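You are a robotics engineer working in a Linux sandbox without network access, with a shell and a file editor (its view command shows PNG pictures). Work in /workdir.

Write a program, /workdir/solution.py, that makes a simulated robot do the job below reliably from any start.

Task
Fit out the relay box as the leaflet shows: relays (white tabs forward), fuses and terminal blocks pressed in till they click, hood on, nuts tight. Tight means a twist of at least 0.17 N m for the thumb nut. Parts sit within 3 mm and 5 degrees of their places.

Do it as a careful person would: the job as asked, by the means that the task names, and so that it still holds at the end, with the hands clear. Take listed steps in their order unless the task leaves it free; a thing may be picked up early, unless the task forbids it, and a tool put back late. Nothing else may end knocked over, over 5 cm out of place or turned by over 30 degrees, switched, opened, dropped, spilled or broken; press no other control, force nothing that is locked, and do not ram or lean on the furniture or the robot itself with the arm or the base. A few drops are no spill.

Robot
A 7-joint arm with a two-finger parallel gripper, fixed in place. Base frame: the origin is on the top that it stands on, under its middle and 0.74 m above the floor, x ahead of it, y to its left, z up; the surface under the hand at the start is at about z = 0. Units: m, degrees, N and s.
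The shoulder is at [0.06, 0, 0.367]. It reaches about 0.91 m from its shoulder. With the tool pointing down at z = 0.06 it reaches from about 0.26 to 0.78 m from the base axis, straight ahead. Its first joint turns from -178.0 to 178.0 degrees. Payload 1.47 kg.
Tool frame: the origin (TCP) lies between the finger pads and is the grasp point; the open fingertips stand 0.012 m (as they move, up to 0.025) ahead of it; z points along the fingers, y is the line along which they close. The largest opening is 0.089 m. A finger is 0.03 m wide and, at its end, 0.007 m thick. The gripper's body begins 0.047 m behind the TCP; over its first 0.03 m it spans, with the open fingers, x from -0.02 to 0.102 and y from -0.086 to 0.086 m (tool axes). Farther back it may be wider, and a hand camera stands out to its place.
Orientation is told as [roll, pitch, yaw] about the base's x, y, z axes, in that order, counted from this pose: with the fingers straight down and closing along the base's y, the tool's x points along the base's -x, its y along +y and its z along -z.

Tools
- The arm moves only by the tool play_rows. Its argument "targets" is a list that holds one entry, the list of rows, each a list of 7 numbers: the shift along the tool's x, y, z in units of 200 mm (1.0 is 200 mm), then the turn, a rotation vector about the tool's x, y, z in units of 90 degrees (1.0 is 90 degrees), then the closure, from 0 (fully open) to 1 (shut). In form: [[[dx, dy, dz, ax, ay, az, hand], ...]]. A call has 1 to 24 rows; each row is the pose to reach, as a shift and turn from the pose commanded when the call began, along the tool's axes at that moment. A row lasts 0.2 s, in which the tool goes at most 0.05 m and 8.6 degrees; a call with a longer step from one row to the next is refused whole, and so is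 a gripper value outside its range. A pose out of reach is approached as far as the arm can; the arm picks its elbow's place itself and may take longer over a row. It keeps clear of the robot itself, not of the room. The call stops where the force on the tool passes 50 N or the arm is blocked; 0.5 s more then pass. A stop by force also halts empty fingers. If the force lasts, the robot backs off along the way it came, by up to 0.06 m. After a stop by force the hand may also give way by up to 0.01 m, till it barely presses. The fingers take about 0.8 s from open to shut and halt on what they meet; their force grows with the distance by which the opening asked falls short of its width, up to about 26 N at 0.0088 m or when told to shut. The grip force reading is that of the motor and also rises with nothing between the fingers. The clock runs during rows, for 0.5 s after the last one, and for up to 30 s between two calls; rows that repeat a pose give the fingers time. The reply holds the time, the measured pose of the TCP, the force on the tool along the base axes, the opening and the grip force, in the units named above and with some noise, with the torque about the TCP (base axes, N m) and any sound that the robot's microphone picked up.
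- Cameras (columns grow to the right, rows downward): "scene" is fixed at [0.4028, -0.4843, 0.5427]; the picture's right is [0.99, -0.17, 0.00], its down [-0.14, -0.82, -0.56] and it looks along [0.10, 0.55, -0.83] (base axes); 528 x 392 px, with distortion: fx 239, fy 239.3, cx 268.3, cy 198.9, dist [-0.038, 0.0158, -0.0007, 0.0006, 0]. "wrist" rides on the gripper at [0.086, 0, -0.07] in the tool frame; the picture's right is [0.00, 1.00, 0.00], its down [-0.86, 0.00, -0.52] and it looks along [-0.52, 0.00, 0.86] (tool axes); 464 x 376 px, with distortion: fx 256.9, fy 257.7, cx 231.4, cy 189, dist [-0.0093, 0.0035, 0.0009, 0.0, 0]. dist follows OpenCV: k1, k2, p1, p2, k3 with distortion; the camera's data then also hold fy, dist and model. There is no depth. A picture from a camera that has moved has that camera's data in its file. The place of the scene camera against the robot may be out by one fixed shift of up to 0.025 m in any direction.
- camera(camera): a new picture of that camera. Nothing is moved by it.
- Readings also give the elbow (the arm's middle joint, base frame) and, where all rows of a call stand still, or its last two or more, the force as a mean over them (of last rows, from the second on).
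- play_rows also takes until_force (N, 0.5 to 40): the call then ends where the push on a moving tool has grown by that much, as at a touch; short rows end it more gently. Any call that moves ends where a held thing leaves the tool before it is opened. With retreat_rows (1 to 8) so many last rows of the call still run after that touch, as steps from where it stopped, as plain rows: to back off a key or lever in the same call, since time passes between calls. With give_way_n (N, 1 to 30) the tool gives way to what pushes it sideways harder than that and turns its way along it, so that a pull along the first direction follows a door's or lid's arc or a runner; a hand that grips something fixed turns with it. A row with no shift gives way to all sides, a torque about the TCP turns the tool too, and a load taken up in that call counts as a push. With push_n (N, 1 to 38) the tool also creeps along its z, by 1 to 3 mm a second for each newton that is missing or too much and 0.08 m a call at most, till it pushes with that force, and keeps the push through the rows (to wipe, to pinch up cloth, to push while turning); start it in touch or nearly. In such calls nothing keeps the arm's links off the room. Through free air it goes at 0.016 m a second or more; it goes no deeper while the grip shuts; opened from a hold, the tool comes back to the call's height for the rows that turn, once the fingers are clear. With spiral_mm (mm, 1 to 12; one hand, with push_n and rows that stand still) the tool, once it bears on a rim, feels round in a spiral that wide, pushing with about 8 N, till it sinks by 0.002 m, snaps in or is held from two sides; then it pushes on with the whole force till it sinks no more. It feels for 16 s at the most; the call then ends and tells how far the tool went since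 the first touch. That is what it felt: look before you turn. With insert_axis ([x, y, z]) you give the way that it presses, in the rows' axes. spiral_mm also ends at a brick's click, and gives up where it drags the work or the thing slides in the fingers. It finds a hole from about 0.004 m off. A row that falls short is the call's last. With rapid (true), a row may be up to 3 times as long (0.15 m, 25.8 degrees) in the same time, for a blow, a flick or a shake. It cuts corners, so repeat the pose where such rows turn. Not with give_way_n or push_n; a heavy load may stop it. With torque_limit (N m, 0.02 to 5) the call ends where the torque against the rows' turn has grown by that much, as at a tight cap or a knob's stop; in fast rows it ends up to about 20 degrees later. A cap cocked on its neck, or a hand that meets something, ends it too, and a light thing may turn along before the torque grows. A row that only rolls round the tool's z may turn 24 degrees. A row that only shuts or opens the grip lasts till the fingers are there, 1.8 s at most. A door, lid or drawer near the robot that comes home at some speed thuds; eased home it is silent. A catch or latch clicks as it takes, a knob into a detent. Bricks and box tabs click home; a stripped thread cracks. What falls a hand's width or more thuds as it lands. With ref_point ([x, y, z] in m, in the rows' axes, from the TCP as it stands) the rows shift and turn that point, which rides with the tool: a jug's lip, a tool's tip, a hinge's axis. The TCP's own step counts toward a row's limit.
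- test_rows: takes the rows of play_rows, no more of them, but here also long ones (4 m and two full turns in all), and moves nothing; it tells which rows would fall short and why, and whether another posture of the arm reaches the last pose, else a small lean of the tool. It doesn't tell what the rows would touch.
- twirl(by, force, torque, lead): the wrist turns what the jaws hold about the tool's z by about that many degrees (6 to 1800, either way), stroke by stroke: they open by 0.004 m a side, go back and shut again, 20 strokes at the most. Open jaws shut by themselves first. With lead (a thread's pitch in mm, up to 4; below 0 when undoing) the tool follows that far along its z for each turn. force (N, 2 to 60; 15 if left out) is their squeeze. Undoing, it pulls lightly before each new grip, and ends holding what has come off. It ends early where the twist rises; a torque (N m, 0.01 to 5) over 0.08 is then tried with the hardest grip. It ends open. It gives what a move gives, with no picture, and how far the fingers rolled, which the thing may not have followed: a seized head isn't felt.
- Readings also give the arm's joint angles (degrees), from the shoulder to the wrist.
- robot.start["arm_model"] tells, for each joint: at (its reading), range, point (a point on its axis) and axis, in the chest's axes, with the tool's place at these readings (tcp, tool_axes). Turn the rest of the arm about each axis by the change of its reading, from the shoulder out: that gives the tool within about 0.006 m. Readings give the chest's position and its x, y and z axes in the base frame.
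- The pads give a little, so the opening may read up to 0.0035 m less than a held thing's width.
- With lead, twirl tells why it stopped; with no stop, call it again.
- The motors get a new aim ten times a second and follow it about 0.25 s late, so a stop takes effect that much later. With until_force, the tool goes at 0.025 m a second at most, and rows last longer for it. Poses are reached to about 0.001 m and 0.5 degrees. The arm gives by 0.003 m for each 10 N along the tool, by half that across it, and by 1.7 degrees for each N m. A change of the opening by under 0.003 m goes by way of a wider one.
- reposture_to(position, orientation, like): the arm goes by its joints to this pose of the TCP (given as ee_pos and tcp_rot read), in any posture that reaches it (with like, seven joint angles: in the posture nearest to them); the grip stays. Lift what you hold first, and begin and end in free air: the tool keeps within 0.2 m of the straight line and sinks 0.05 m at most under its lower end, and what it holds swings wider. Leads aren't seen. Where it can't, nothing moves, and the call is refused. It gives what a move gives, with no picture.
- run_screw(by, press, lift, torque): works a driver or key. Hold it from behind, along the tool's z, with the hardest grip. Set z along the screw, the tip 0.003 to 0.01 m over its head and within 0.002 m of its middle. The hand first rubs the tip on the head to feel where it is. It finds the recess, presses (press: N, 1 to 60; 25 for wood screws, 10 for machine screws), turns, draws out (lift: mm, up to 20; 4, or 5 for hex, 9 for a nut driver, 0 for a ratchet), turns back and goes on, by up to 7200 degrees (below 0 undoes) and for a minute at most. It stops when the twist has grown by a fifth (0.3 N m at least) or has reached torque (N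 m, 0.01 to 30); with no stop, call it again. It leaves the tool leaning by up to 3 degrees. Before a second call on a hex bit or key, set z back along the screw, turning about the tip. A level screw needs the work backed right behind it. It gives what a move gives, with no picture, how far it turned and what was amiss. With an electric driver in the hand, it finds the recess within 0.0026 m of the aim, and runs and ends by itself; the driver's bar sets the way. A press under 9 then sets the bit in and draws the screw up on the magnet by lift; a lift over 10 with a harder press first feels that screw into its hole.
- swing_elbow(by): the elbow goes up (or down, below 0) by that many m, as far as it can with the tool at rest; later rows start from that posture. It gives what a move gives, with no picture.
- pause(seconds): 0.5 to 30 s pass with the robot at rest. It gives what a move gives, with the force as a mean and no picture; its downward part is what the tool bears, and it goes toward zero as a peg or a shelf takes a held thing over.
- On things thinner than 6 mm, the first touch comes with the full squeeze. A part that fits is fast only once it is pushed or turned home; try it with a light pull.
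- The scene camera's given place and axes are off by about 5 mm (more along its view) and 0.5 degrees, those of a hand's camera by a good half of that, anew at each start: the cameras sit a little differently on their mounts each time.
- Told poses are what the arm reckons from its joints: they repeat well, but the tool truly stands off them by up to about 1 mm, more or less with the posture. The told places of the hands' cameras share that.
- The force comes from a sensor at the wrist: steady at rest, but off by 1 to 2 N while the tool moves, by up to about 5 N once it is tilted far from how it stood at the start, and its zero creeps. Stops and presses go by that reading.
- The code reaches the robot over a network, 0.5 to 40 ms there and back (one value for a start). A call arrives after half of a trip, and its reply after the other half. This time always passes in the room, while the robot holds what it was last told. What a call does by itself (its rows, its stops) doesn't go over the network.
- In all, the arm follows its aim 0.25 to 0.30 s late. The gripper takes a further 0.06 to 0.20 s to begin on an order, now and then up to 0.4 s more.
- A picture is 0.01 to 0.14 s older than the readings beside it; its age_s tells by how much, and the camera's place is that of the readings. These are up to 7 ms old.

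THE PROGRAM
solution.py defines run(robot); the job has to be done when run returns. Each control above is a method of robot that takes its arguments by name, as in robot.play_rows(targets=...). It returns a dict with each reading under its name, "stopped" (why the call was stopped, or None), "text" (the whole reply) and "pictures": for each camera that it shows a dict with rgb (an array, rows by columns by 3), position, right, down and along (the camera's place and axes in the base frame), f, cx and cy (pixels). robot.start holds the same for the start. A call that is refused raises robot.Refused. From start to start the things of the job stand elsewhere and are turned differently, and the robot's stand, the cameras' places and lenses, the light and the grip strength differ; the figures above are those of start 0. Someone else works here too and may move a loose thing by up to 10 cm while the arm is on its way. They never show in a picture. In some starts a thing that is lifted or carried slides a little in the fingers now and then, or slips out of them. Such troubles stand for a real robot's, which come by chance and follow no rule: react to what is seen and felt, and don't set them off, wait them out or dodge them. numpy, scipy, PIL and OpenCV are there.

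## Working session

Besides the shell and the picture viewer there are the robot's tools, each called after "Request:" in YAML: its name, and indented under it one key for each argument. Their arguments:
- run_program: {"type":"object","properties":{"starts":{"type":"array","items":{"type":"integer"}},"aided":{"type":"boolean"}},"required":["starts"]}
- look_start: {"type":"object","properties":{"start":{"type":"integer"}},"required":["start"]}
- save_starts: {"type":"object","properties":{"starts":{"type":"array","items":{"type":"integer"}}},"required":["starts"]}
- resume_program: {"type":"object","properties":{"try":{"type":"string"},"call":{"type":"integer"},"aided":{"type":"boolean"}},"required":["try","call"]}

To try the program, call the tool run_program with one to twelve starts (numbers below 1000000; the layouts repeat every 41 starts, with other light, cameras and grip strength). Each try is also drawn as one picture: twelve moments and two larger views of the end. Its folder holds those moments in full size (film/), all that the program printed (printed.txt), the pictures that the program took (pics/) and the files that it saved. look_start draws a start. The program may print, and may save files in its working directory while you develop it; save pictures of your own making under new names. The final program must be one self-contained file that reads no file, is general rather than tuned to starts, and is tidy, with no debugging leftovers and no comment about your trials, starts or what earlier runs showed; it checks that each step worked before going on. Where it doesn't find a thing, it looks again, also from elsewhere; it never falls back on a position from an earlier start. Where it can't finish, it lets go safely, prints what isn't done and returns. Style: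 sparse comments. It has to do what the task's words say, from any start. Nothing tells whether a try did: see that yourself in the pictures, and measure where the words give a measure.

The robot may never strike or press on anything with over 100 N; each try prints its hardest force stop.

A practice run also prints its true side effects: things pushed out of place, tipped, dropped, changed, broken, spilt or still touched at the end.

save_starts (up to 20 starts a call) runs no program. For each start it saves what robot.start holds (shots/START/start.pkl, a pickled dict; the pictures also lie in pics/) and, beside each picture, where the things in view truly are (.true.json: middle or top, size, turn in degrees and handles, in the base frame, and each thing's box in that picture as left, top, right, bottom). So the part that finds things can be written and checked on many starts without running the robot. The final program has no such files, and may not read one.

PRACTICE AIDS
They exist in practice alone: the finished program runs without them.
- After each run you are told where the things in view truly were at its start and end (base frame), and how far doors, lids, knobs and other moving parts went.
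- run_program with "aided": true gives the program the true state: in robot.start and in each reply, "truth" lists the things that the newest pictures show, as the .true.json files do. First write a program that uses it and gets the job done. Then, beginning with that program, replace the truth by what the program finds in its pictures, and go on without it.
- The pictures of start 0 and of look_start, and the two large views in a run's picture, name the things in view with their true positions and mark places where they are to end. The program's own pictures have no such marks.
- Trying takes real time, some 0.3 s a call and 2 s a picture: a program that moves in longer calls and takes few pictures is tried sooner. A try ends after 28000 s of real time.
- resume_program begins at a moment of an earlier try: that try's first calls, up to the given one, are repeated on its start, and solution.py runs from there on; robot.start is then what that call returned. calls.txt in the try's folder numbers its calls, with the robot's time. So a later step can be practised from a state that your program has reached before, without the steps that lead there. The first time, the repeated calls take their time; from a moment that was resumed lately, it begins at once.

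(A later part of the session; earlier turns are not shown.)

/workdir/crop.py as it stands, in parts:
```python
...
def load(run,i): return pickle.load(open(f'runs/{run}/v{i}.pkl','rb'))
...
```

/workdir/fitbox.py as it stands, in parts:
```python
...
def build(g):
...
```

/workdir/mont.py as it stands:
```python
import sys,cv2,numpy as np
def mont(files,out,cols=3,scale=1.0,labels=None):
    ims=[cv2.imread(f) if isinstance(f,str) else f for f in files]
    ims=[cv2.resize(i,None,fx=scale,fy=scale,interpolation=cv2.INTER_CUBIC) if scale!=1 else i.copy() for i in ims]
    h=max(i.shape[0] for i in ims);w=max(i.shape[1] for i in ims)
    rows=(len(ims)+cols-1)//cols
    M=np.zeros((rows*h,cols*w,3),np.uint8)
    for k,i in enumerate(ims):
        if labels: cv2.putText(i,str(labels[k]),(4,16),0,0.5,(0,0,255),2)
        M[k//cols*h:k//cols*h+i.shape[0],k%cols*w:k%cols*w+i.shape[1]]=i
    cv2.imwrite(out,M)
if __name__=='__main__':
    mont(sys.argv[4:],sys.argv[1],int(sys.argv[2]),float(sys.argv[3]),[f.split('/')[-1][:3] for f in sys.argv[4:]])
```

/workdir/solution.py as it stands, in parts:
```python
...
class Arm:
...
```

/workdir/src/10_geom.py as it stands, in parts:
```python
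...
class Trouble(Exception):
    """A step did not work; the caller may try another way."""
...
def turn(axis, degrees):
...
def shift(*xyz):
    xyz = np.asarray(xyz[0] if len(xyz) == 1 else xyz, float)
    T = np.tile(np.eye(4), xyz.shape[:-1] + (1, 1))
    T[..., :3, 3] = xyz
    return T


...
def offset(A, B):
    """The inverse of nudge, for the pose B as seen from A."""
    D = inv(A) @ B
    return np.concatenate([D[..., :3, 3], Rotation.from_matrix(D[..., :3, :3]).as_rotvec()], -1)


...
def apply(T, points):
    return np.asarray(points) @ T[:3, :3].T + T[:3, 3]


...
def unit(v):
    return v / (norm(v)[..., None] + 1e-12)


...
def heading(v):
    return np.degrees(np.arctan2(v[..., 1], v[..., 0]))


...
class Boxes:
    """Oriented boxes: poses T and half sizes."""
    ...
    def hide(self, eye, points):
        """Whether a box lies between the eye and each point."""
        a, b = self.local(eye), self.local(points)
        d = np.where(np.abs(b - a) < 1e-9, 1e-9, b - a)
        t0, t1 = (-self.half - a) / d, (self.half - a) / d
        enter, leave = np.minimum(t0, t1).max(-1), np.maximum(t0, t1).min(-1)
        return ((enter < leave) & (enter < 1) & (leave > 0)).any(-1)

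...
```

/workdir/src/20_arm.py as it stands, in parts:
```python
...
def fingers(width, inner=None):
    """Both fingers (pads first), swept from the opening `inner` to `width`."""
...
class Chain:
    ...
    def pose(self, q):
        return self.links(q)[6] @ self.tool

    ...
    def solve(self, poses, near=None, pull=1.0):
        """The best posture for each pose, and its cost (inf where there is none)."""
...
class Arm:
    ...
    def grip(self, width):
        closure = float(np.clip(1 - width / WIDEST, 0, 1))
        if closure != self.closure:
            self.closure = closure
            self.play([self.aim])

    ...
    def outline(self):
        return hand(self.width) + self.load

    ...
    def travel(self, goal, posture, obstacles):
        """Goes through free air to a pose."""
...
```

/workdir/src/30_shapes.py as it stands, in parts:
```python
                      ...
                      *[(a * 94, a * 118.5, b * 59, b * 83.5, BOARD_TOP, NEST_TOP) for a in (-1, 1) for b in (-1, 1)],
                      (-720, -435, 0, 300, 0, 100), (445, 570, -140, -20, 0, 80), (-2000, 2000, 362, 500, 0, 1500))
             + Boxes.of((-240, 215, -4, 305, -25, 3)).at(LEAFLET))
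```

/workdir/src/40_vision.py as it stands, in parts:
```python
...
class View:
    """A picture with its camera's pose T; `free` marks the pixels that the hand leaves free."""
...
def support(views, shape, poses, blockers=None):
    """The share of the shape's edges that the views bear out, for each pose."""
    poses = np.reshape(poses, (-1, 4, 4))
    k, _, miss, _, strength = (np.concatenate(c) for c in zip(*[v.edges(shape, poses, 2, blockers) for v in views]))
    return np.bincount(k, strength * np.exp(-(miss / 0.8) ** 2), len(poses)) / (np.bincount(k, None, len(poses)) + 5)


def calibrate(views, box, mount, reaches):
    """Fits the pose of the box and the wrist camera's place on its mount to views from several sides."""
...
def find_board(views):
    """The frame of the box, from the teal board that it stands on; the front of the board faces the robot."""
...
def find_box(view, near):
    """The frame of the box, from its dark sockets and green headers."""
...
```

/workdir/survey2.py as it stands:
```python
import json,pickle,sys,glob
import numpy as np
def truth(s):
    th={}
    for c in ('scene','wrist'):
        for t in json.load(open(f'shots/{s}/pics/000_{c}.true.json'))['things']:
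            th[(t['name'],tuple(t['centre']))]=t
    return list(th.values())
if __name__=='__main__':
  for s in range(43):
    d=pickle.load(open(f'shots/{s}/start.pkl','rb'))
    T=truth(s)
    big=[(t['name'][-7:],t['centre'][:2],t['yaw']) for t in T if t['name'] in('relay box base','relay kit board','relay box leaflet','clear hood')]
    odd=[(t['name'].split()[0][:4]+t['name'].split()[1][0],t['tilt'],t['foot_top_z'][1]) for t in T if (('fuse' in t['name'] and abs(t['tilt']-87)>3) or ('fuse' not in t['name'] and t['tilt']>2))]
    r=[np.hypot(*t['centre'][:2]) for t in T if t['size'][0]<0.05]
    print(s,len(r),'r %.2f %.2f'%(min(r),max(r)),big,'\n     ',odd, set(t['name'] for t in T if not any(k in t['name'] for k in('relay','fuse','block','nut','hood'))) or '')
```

```bash
cd /workdir && df -h . | tail -1 && du -sh runs/* | head -20 && ls runs/006_start0/pics | head -4 && cat > src/50_bench.py <<'E'
# ---------------------------------------------------------------- the bench

class Bench:
    """What is known of the things, and ways to look at them."""

    def __init__(self, robot):
        self.robot, self.arm = robot, Arm(robot)
        self.camera = inv(self.arm.pose) @ View(robot.start["pictures"]["wrist"]).told
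        self.mount, self.box, self.parts, self.views = np.eye(4), None, [], []
        self.room = Boxes.of((-2000, 2000, -2000, 2000, -100, 0))

    def at(self, *mm):
        return apply(self.box, np.array(mm) * MM)

    def obstacles(self, *without):
        boxes = self.room + STAND + COLUMN
        for part in self.parts:
            if part not in without and part.pose is not None and not part.held:
                boxes = boxes + part.kind.shape.solid.at(part.pose)
        return boxes

    def snap(self):
        picture = self.robot.camera(camera="wrist")["pictures"]["wrist"]
        return View(picture, self.mount, fingers(self.arm.width).at(self.arm.pose))

    def look(self, target, distance, elevation=70, unlike=(), along=None, without=()):
        """Takes a picture of a point, from another side than the views `unlike` if it can."""
        arm, obstacles, camera = self.arm, self.obstacles(), self.camera @ self.mount
        azimuth, down, far = np.array(list(product(range(0, 360, 20), (30, 45, 59, 75, 90, 110), (1, 1.3, 1.7)))).T
        tools = turn("z", azimuth) @ turn("y", down - 59) @ DOWN
        axes = tools[:, :3, :3] @ camera[:3, 2]
        eyes = target - axes * distance * far[:, None]
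        tools[:, :3, 3] = eyes - tools[:, :3, :3] @ camera[:3, 3]
        cost = 9 * (far - 1) + (down > 90)
        cost += ((down - elevation) / 14) ** 2 if along is None else (1 - axes @ along) * 40
        for view in unlike:
            cost += 6 * np.exp(-(1 - axes @ unit(target - view.eye)) / 0.2)
            cost += 1 + tools[:, :3, 1] @ view.T[:3, 0]
        cost += 12 * self.obstacles(*without).hide(eyes, target - axes * 0.025)
        postures, effort = arm.chain.solve(tools, arm.joints)
        cost += effort
        for i in np.argsort(cost)[:60]:
            if (cost[i] < np.inf and arm.outline().gap(tools[i], obstacles, 0.03)[0] > 0.018
                    and arm.chain.gap(postures[i], obstacles) > 0.012):
                try:
                    arm.travel(tools[i], postures[i], obstacles)
                    return self.snap()
                except Trouble:
                    if arm.stopped:
                        raise
        raise Trouble("no place to look from")

    def find_fixture(self):
        """Finds the box and calibrates the wrist camera on it."""
        arm, pictures = self.arm, self.robot.start["pictures"]
        views = [View(pictures["scene"]), View(pictures["wrist"], hand=fingers(arm.width).at(arm.pose))]
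        arm.grip(WIDEST)
        for bearing in (0, 60, 120, -60, -120, 170):
            score, self.box = find_board(views)
            if score > 0.3:
                self.room = (SURROUNDS + FIXTURE.solid + Boxes.of((-420, 460, -280, 200, 0, 80))).at(self.box)
                views.append(self.look(self.at(0, 0, 30), 0.3, 80))
                score, box = find_box(views[-1], self.box)
                if score > 0.4:
                    break
            aloft = turn("z", bearing) @ shift(0.35, 0, 0.42) @ DOWN
            arm.travel(aloft, arm.chain.solve(aloft, arm.joints)[0][0], self.obstacles())
            views.append(self.snap())
        else:
            raise Trouble("the relay box was not found")
        self.box, self.views = box, views[-1:]
        for x, elevation in ((60, 55), (60, 75), (60, 55)):
            self.views.append(self.look(self.at(x, 0, 30), 0.26, elevation, self.views))
        self.box, self.mount = calibrate(self.views, self.box, self.mount, (6, 5, 4, 3, 2, 2, 1.5))


E
cat > build.sh <<'E'
#!/bin/bash
# build.sh [dev file ...] : concatenates the sources (and dev add-ons) into solution.py
cd /workdir && cat src/[0-9]*.py "$@" > solution.py && python -m py_compile solution.py && wc -l solution.py
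E
chmod +x build.sh; mkdir -p dev; cat > dev/collect.py <<'E'

def run(robot):
    import pickle, time, traceback
    LOG = open('log.txt', 'w')
    def P(*x): print(*x, file=LOG, flush=True)
    data = []; truth = {}
    b = Bench(robot); arm = b.arm
    tag = ['fix']
    def snap():
        o = robot.camera(camera="wrist"); p = o["pictures"]["wrist"]
        for t in o.get('truth') or []: truth[(t['name'], tuple(t['centre']))] = t
        data.append(dict({k: v for k, v in p.items() if k != 'rgb'}, png=cv2.imencode('.png', p['rgb'])[1].tobytes(), tool=arm.pose.copy(), aim=arm.aim.copy(), width=arm.width, tag=tag[0], joints=arm.joints))
        P(len(data) - 1, tag[0], arm.reply['time_s'], arm.joints.round(), round(time.process_time(), 1))
        return View(p, b.mount, fingers(arm.width).at(arm.pose))
    b.snap = snap
    for t in robot.start['truth']: truth[(t['name'], tuple(t['centre']))] = t
    try:
        b.find_fixture()
        P('box', b.box[:3, 3], heading(b.box[:3, 0]), offset(np.eye(4), b.mount) * 1e3, [round(support([v], FIXTURE, b.box)[0], 2) for v in b.views])
        b.room = (SURROUNDS + FIXTURE.solid + Boxes.of((-420, 460, -280, 200, 0, 80))).at(b.box)
        tag[0] = 'survey'
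        pts = [(-260, 60), (-260, -150), (0, -190), (270, -170), (290, 60)]
        if inv(b.box)[0, 3] > 0: pts = pts[::-1]
        for x, y in pts:
            b.look(b.at(x, y, 10), 0.34, 80)
        tag[0] = 'leaflet'
        L = b.box @ LEAFLET
        b.look(apply(L, [0.15, 0.075, 0]), 0.25, along=-L[:3, 2])
        things = [t for t in truth.values() if t['size'][0] < 0.05 or 'hood' in t['name']]
        b.room = (SURROUNDS + FIXTURE.solid).at(b.box)
        for t in things:
            s = np.array(t['size']) * 500
            b.room = b.room + Boxes.of((-s[0], s[0], -s[1], s[1], -s[2], s[2])).at(shift(t['centre']) @ turn('z', t['yaw']))
        things.sort(key=lambda t: apply(inv(b.box), t['centre'])[0])
        for t in things:
            tag[0] = (t['name'], tuple(t['centre']))
            d = 0.25 if 'hood' in t['name'] else 0.17
            try:
                v = b.look(np.array(t['centre']), d, 70)
                b.look(np.array(t['centre']), d, 48, [v])
            except Trouble as e:
                P('trouble', e); print('trouble', t['name'], e)
    except Exception:
        P(traceback.format_exc()); print(traceback.format_exc()[-300:])
    pickle.dump(dict(views=data, truth=list(truth.values()), box=b.box, mount=b.mount, camera=b.camera, model=robot.start['arm_model']), open('data.pkl', 'wb'))
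E
./build.sh dev/collect.py
```

```text
/dev/vda        252G  1.5G   80G   2% /
576K	runs/002_start1
11M	runs/005_start0
20M	runs/006_start0
15M	runs/006_start10
14M	runs/006_start3
13M	runs/007_start0
11M	runs/008_start0
000_scene.json
000_scene.png
000_wrist.json
000_wrist.png
824 solution.py
```

Request:
run_program:
  starts: [0,6,22]
  aided: true

```text
start 0: the program ran to its end; ended at 27 s after 20 calls; force stops 0; side effects: none; picture: runs/009_start0/film.png
truly, at the start (base frame, m): clear hood middle [0.346, 0.17, 0.044], turned -45.0 degrees; blue relay middle [0.662, -0.035, 0.026], turned 177.0 degrees; orange relay middle [0.618, -0.335, 0.026], turned -103.0 degrees; orange relay middle [0.711, -0.156, 0.026], turned -33.0 degrees; blue relay middle [0.627, 0.019, 0.026], turned 101.0 degrees; red fuse middle [0.529, -0.373, 0.005], turned 128.0 degrees; yellow fuse middle [0.326, -0.013, 0.013], turned 62.0 degrees; purple fuse middle [0.484, -0.308, 0.005], turned 109.0 degrees; white fuse middle [0.766, -0.149, 0.013], turned -156.0 degrees; six-way terminal block middle [0.659, -0.382, 0.021], turned 41.0 degrees; three-way terminal block middle [0.566, -0.335, 0.021], turned 160.0 degrees; five-way terminal block middle [0.717, -0.33, 0.021], turned 133.0 degrees; four-way terminal block middle [0.365, -0.093, 0.021], turned 103.0 degrees; thumb nut middle [0.315, -0.101, 0.009], turned -64.0 degrees; thumb nut middle [0.274, -0.022, 0.015], turned 48.0 degrees; relay kit board middle [0.488, -0.035, 0.009], turned -45.0 degrees
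truly, at the end (base frame, m): clear hood middle [0.346, 0.17, 0.044], turned -45.0 degrees; blue relay middle [0.662, -0.035, 0.026], turned 177.0 degrees; orange relay middle [0.618, -0.335, 0.026], turned -103.0 degrees; orange relay middle [0.711, -0.156, 0.026], turned -33.0 degrees; blue relay middle [0.627, 0.019, 0.026], turned 101.0 degrees; red fuse middle [0.529, -0.373, 0.005], turned 128.0 degrees; yellow fuse middle [0.326, -0.013, 0.013], turned 62.0 degrees; purple fuse middle [0.484, -0.308, 0.005], turned 109.0 degrees; white fuse middle [0.766, -0.149, 0.013], turned -156.0 degrees; six-way terminal block middle [0.659, -0.382, 0.021], turned 41.0 degrees; three-way terminal block middle [0.566, -0.335, 0.021], turned 160.0 degrees; five-way terminal block middle [0.717, -0.33, 0.021], turned 133.0 degrees; four-way terminal block middle [0.365, -0.093, 0.021], turned 103.0 degrees; thumb nut middle [0.315, -0.101, 0.009], turned -64.0 degrees; thumb nut middle [0.274, -0.022, 0.015], turned 48.0 degrees; relay box leaflet middle [0.677, 0.154, 0.133], turned -45.0 degrees
Traceback (most recent call last):
  File "solution.py", line 808, in run
    things = [t for t in truth.values() if t['size'][0] < 0.05 or 'hood' in t['name']]
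                                           ~^^^^^^^^
KeyError: 'size'

start 6: the program ran to its end; ended at 24 s after 20 calls; force stops 0; side effects: none; picture: runs/009_start6/film.png
truly, at the start (base frame, m): clear hood middle [0.625, -0.365, 0.044], turned 180.0 degrees; blue relay middle [0.197, -0.2, 0.026], turned 175.0 degrees; orange relay middle [0.316, -0.448, 0.026], turned -44.0 degrees; orange relay middle [0.296, -0.187, 0.026], turned -74.0 degrees; blue relay middle [0.152, -0.253, 0.026], turned 168.0 degrees; red fuse middle [0.25, -0.288, 0.016], turned -4.0 degrees; yellow fuse middle [0.378, -0.203, 0.013], turned -24.0 degrees; purple fuse middle [0.216, -0.262, 0.013], turned -179.0 degrees; white fuse middle [0.194, -0.453, 0.013], turned 142.0 degrees; six-way terminal block middle [0.065, -0.472, 0.021], turned -78.0 degrees; three-way terminal block middle [0.184, -0.052, 0.013], turned 134.0 degrees; five-way terminal block middle [0.419, -0.438, 0.021], turned -11.0 degrees; four-way terminal block middle [0.238, -0.438, 0.021], turned 72.0 degrees; thumb nut middle [0.518, -0.205, 0.015], turned 81.0 degrees; thumb nut middle [0.471, -0.154, 0.011], turned -76.0 degrees
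truly, at the end (base frame, m): clear hood middle [0.625, -0.365, 0.044], turned 180.0 degrees; blue relay middle [0.197, -0.2, 0.026], turned 175.0 degrees; orange relay middle [0.316, -0.448, 0.026], turned -44.0 degrees; orange relay middle [0.296, -0.187, 0.026], turned -74.0 degrees; red fuse middle [0.25, -0.288, 0.016], turned -4.0 degrees; yellow fuse middle [0.378, -0.203, 0.013], turned -24.0 degrees; purple fuse middle [0.216, -0.262, 0.013], turned -179.0 degrees; white fuse middle [0.194, -0.453, 0.013], turned 142.0 degrees; six-way terminal block middle [0.065, -0.472, 0.021], turned -78.0 degrees; three-way terminal block middle [0.184, -0.052, 0.013], turned 134.0 degrees; five-way terminal block middle [0.419, -0.438, 0.021], turned -11.0 degrees; four-way terminal block middle [0.238, -0.438, 0.021], turned 72.0 degrees; thumb nut middle [0.518, -0.205, 0.015], turned 81.0 degrees; thumb nut middle [0.471, -0.154, 0.011], turned -76.0 degrees; relay box leaflet middle [0.399, -0.592, 0.133], turned -179.0 degrees; relay box base middle [0.38, -0.34, 0.047], turned 180.0 degrees
Traceback (most recent call last):
  File "solution.py", line 808, in run
    things = [t for t in truth.values() if t['size'][0] < 0.05 or 'hood' in t['name']]
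                                           ~^^^^^^^^
KeyError: 'size'

start 22: the program ran to its end; ended at 28 s after 20 calls; force stops 0; side effects: none; picture: runs/009_start22/film.png
truly, at the start (base frame, m): clear hood middle [0.075, 0.365, 0.044], turned 0.0 degrees; blue relay middle [0.443, 0.46, 0.026], turned 73.0 degrees; orange relay middle [0.223, 0.451, 0.026], turned -168.0 degrees; orange relay middle [0.67, 0.271, 0.026], turned 81.0 degrees; blue relay middle [0.712, 0.45, 0.026], turned -135.0 degrees; red fuse middle [0.412, 0.234, 0.013], turned 40.0 degrees; yellow fuse middle [0.597, 0.279, 0.013], turned 11.0 degrees; purple fuse middle [0.522, 0.434, 0.013], turned -176.0 degrees; white fuse middle [0.545, 0.202, 0.013], turned 61.0 degrees; six-way terminal block middle [0.64, 0.419, 0.021], turned 171.0 degrees; three-way terminal block middle [0.177, 0.274, 0.021], turned 61.0 degrees; five-way terminal block middle [0.711, 0.195, 0.021], turned 26.0 degrees; four-way terminal block middle [0.596, 0.369, 0.021], turned -153.0 degrees; thumb nut middle [0.17, 0.214, 0.015], turned 58.0 degrees; thumb nut middle [0.047, 0.46, 0.015], turned -129.0 degrees
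truly, at the end (base frame, m): clear hood middle [0.075, 0.365, 0.044], turned 0.0 degrees; blue relay middle [0.443, 0.46, 0.026], turned 73.0 degrees; orange relay middle [0.223, 0.451, 0.026], turned -168.0 degrees; blue relay middle [0.712, 0.45, 0.026], turned -135.0 degrees; red fuse middle [0.412, 0.234, 0.013], turned 40.0 degrees; purple fuse middle [0.522, 0.434, 0.013], turned -176.0 degrees; six-way terminal block middle [0.64, 0.419, 0.021], turned 171.0 degrees; three-way terminal block middle [0.177, 0.274, 0.021], turned 61.0 degrees; thumb nut middle [0.17, 0.214, 0.015], turned 58.0 degrees; thumb nut middle [0.047, 0.46, 0.015], turned -129.0 degrees; relay box leaflet middle [0.32, 0.588, 0.133], turned 0.0 degrees; relay box base middle [0.32, 0.34, 0.047], turned 0.0 degrees; relay kit board middle [0.32, 0.32, 0.009], turned 0.0 degrees; label feeder middle [0.82, 0.251, 0.038], turned 0.0 degrees
Traceback (most recent call last):
  File "solution.py", line 808, in run
    things = [t for t in truth.values() if t['size'][0] < 0.05 or 'hood' in t['name']]
                                           ~^^^^^^^^
KeyError: 'size'
```

```bash
cd /workdir && for s in 0 6 22; do head -12 runs/009_start$s/log.txt; done; python - <<'E'
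import pickle
d=pickle.load(open('runs/009_start22/data.pkl','rb'))
for t in d['truth']:
    if 'size' not in t or t['size'][0]>0.05: print(t)
import cv2,numpy as np
from mont import mont
mont([cv2.imdecode(np.frombuffer(v['png'],np.uint8),1)[:,:,::-1] for v in d['views']],'v/m.png',4,0.8,list(range(20)))
E
```

```text
0 fix 1.9 [-28.   7.  31. 127. -25.  54. 119.] 0.8
1 fix 6.0 [ -4.  29.  10. 105. -20.  57. -42.] 1.1
2 fix 8.3 [-10.  22.   0. 113.  -0.  45.  30.] 1.2
3 fix 12.0 [   7.    3.   -7.  147.  -24.   21. -118.] 1.3
box [ 0.50266596 -0.02172635 -0.00103121] -44.79686884109792 [-1.07696106 -0.10098751  0.43397136 -0.6508582   5.02356275  6.45589953] [np.float64(0.81), np.float64(0.72), np.float64(0.77), np.float64(0.74)]
4 survey 13.9 [  29.   -9.    2.  140.   14.   60. -138.] 1.5
5 survey 16.0 [  10.  -32.  -19.  159.    8.   77. -148.] 1.6
6 survey 18.1 [   1.  -12.  -30.  141.    2.   63. -149.] 1.7
7 survey 20.0 [ -32.   33.   -6.   85.   21.   65. -106.] 1.8
8 survey 22.2 [-14.  53.  -5.  54.  20.  65. -64.] 1.9
9 leaflet 26.6 [ -4.  32.  -3.  99.  18.  41. 121.] 2.0
Traceback (most recent call last):
0 fix 2.9 [  0.   5. -53. 132.  29.  43. -94.] 0.9
1 fix 7.1 [-27.   7. -42. 141.  32.  38.  66.] 1.2
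2 fix 8.8 [-42.  12. -13. 129.   4.  39.  22.] 1.3
3 fix 12.3 [ -36.   -9.  -10.  161.  -30.   18. -119.] 1.4
box [ 0.37910835 -0.3380449  -0.00099168] -179.52513028093236 [ 1.99341098  1.78414253 -0.95086009  5.61553073  6.19931697 -8.27065406] [np.float64(0.8), np.float64(0.68), np.float64(0.72), np.float64(0.7)]
4 survey 14.2 [ -52.   -6.  -38.  136.   14.   55. -118.] 1.7
5 survey 15.9 [ -94.  -30.  -12.  159.   12.   76. -149.] 1.8
6 survey 17.7 [ -51.  -13.   21.  143.   19.   61. -142.] 1.9
7 survey 19.7 [ -29.   32.   11.   88.   11.   64. -106.] 1.9
8 survey 21.9 [-38.  51.   1.  57.  16.  69. -82.] 2.0
9 leaflet 24.2 [ -54.    9.  -12.  134.  -14.   26. -135.] 2.1
Traceback (most recent call last):
0 fix 2.3 [ 95.  10. -40. 123.  -0.  64. 155.] 0.9
1 fix 6.6 [ 51.  36.  -2.  93.  -2.  64. -10.] 1.2
2 fix 8.8 [ 52.  16. -11. 124.   5.  40.  58.] 1.3
3 fix 12.0 [ 57.  17.   5. 126. -23.  43. -61.] 1.4
box [ 0.32018494  0.33992544 -0.0022384 ] 0.14947463761311106 [-0.50096458  2.15297714 -3.86826889 -4.47126381 -0.11055207 -1.11991327] [np.float64(0.82), np.float64(0.71), np.float64(0.76), np.float64(0.72)]
4 survey 13.9 [ 78.  -9.  12. 147.  19.  29. -45.] 1.7
5 survey 16.8 [  60.  -28.   -1.  159.   20.   75. -150.] 1.8
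6 survey 18.9 [  42.  -20.  -14.  150.    3.   63. -153.] 1.9
7 survey 20.9 [  19.   27.   -4.   93.   11.   73. -149.] 2.0
8 survey 23.2 [  33.   53.    1.   53.   15.   80. -110.] 2.1
9 leaflet 28.4 [ 41.  32.   3.  98.  15.  42. 113.] 2.2
Traceback (most recent call last):
{'name': 'clear hood', 'centre': [0.075, 0.365, 0.044], 'size': [0.208, 0.102, 0.071], 'yaw': 0.0, 'tilt': 0, 'foot_top_z': [0.008, 0.079]}
{'name': 'relay box base', 'centre': [0.32, 0.34, 0.047], 'size': [0.22, 0.15, 0.077], 'yaw': 0.0, 'tilt': 0, 'foot_top_z': [0.008, 0.085]}
{'name': 'blue t-shirt', 'centre': [-0.216, 0.499, 0.05], 'corners': [[-0.121, 0.397, 0.019], [-0.136, 0.594, 0.009], [-0.262, 0.617, 0.014], [-0.304, 0.413, 0.072]], 'top_z': 0.145, 'own_corners': [[-0.117, 0.456, 0.006], [-0.15, 0.475, 0.005], [-0.119, 0.539, 0.035], [-0.12, 0.524, 0.008]], 'lies_open': 0.13, 'neck': [-0.275, 0.521, 0.082]}
{'name': 'relay kit board', 'centre': [0.32, 0.32, 0.009], 'size': [0.8, 0.32, 0.017], 'yaw': 0.0, 'tilt': 0, 'foot_top_z': [0.0, 0.017]}
{'name': 'address label', 'centre': [0.82, 0.214, 0.075], 'size': [0.1, 0.092, 0.0], 'yaw': 0.0, 'tilt': 0, 'foot_top_z': [0.074, 0.076]}
{'name': 'label feeder', 'centre': [0.82, 0.251, 0.038], 'size': [0.12, 0.118, 0.075], 'yaw': 0.0, 'tilt': 0, 'foot_top_z': [0.0, 0.075]}
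{'name': 'relay box leaflet', 'centre': [0.32, 0.588, 0.133], 'size': [0.42, 0.193, 0.265], 'yaw': 0.0, 'tilt': 0, 'foot_top_z': [0.0, 0.265]}
```

View /workdir/v/m.png

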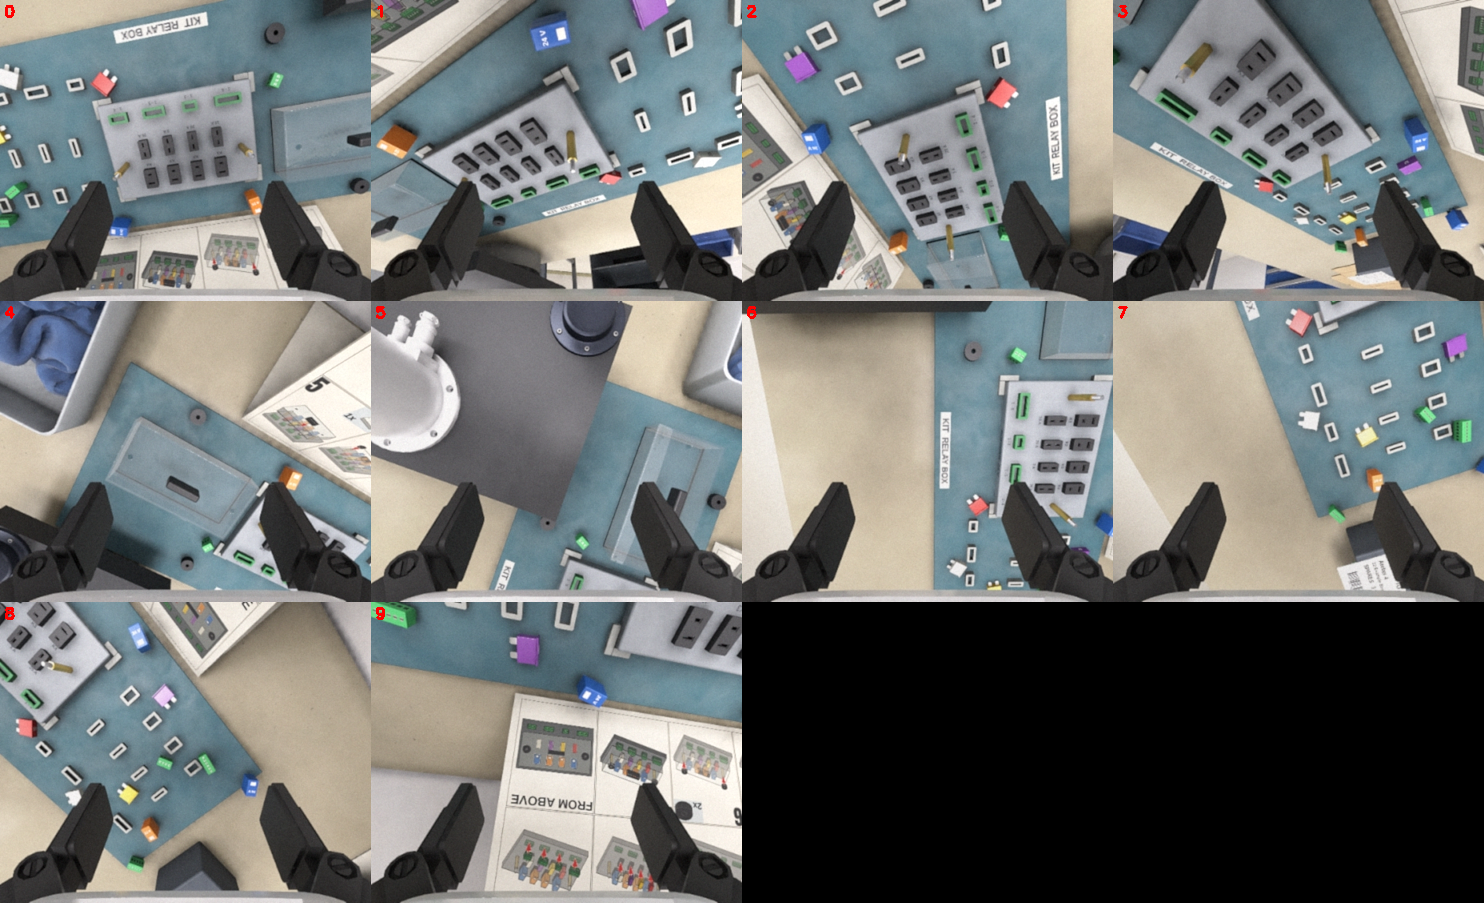

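```bash
cd /workdir && sed -i "s/if t\['size'\]\[0\] < 0.05 or 'hood' in t\['name'\]\]/if 'size' in t and (t['size'][0] < 0.05 or 'hood' in t['name'])]/" dev/collect.py && sed -i 's/(-720, -435, 0, 300, 0, 100)/(-720, -430, 0, 300, 0, 150)/' src/30_shapes.py && ./build.sh dev/collect.py && python - <<'E'
from survey2 import truth
import numpy as np
for s in range(41):
    T=[t for t in truth(s) if 'size' in t and t['size'][0]<0.05]
    odd=[t['name'][0]+t['name'].split()[1][0]+str(t['tilt']) for t in T if (('fuse' in t['name'] and abs(t['tilt']-87)>3) or ('fuse' not in t['name'] and t['tilt']>2))]
    r=[np.hypot(t['centre'][0]-.06,t['centre'][1]) for t in T]
    print(s,'%.2f-%.2f'%(min(r),max(r)),' '.join(odd),end=' | ')
E
```

```text
824 solution.py
0 0.22-0.74 tn16 | 1 0.16-0.67 br90 | 2 0.22-0.73 wf109 tt90 | 3 0.24-0.78 or90 or90 | 4 0.34-0.81 br3 pf97 | 5 0.17-0.70 br6 ft90 | 6 0.13-0.57 rf97 tn49 | 7 0.18-0.72 pf71 tt90 | 8 0.16-0.69 yf95 | 9 0.27-0.74 wf64 tn44 | 10 0.20-0.69 or90 st90 tt90 | 11 0.23-0.79 br56 br3 | 12 0.19-0.75 ft90 tn16 | 13 0.14-0.57 rf64 | 14 0.17-0.61 yf71 ft3 | 15 0.15-0.68 or3 wf97 st90 | 16 0.21-0.76 or93 | 17 0.18-0.74 or3 br3 st90 | 18 0.23-0.72  | 19 0.19-0.70 rf82 wf64 tn16 | 20 0.24-0.78 or90 ft90 | 21 0.28-0.84 or59 rf98 wf3 | 22 0.24-0.79  | 23 0.12-0.62  | 24 0.15-0.78 pf100 | 25 0.27-0.69  | 26 0.27-0.80  | 27 0.14-0.65 pf78 ft90 tn44 | 28 0.24-0.75 or90 tn90 | 29 0.26-0.79  | 30 0.17-0.71 br90 | 31 0.17-0.80 or90 tn52 | 32 0.29-0.82 br90 or90 | 33 0.33-0.76 or3 yf100 ft6 | 34 0.20-0.75 br90 ft90 tn14 | 35 0.16-0.67 yf100 | 36 0.16-0.73 or90 | 37 0.12-0.67 or90 | 38 0.11-0.69 st90 | 39 0.20-0.75 br90 | 40 0.15-0.64 br90 ft90 | 
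```

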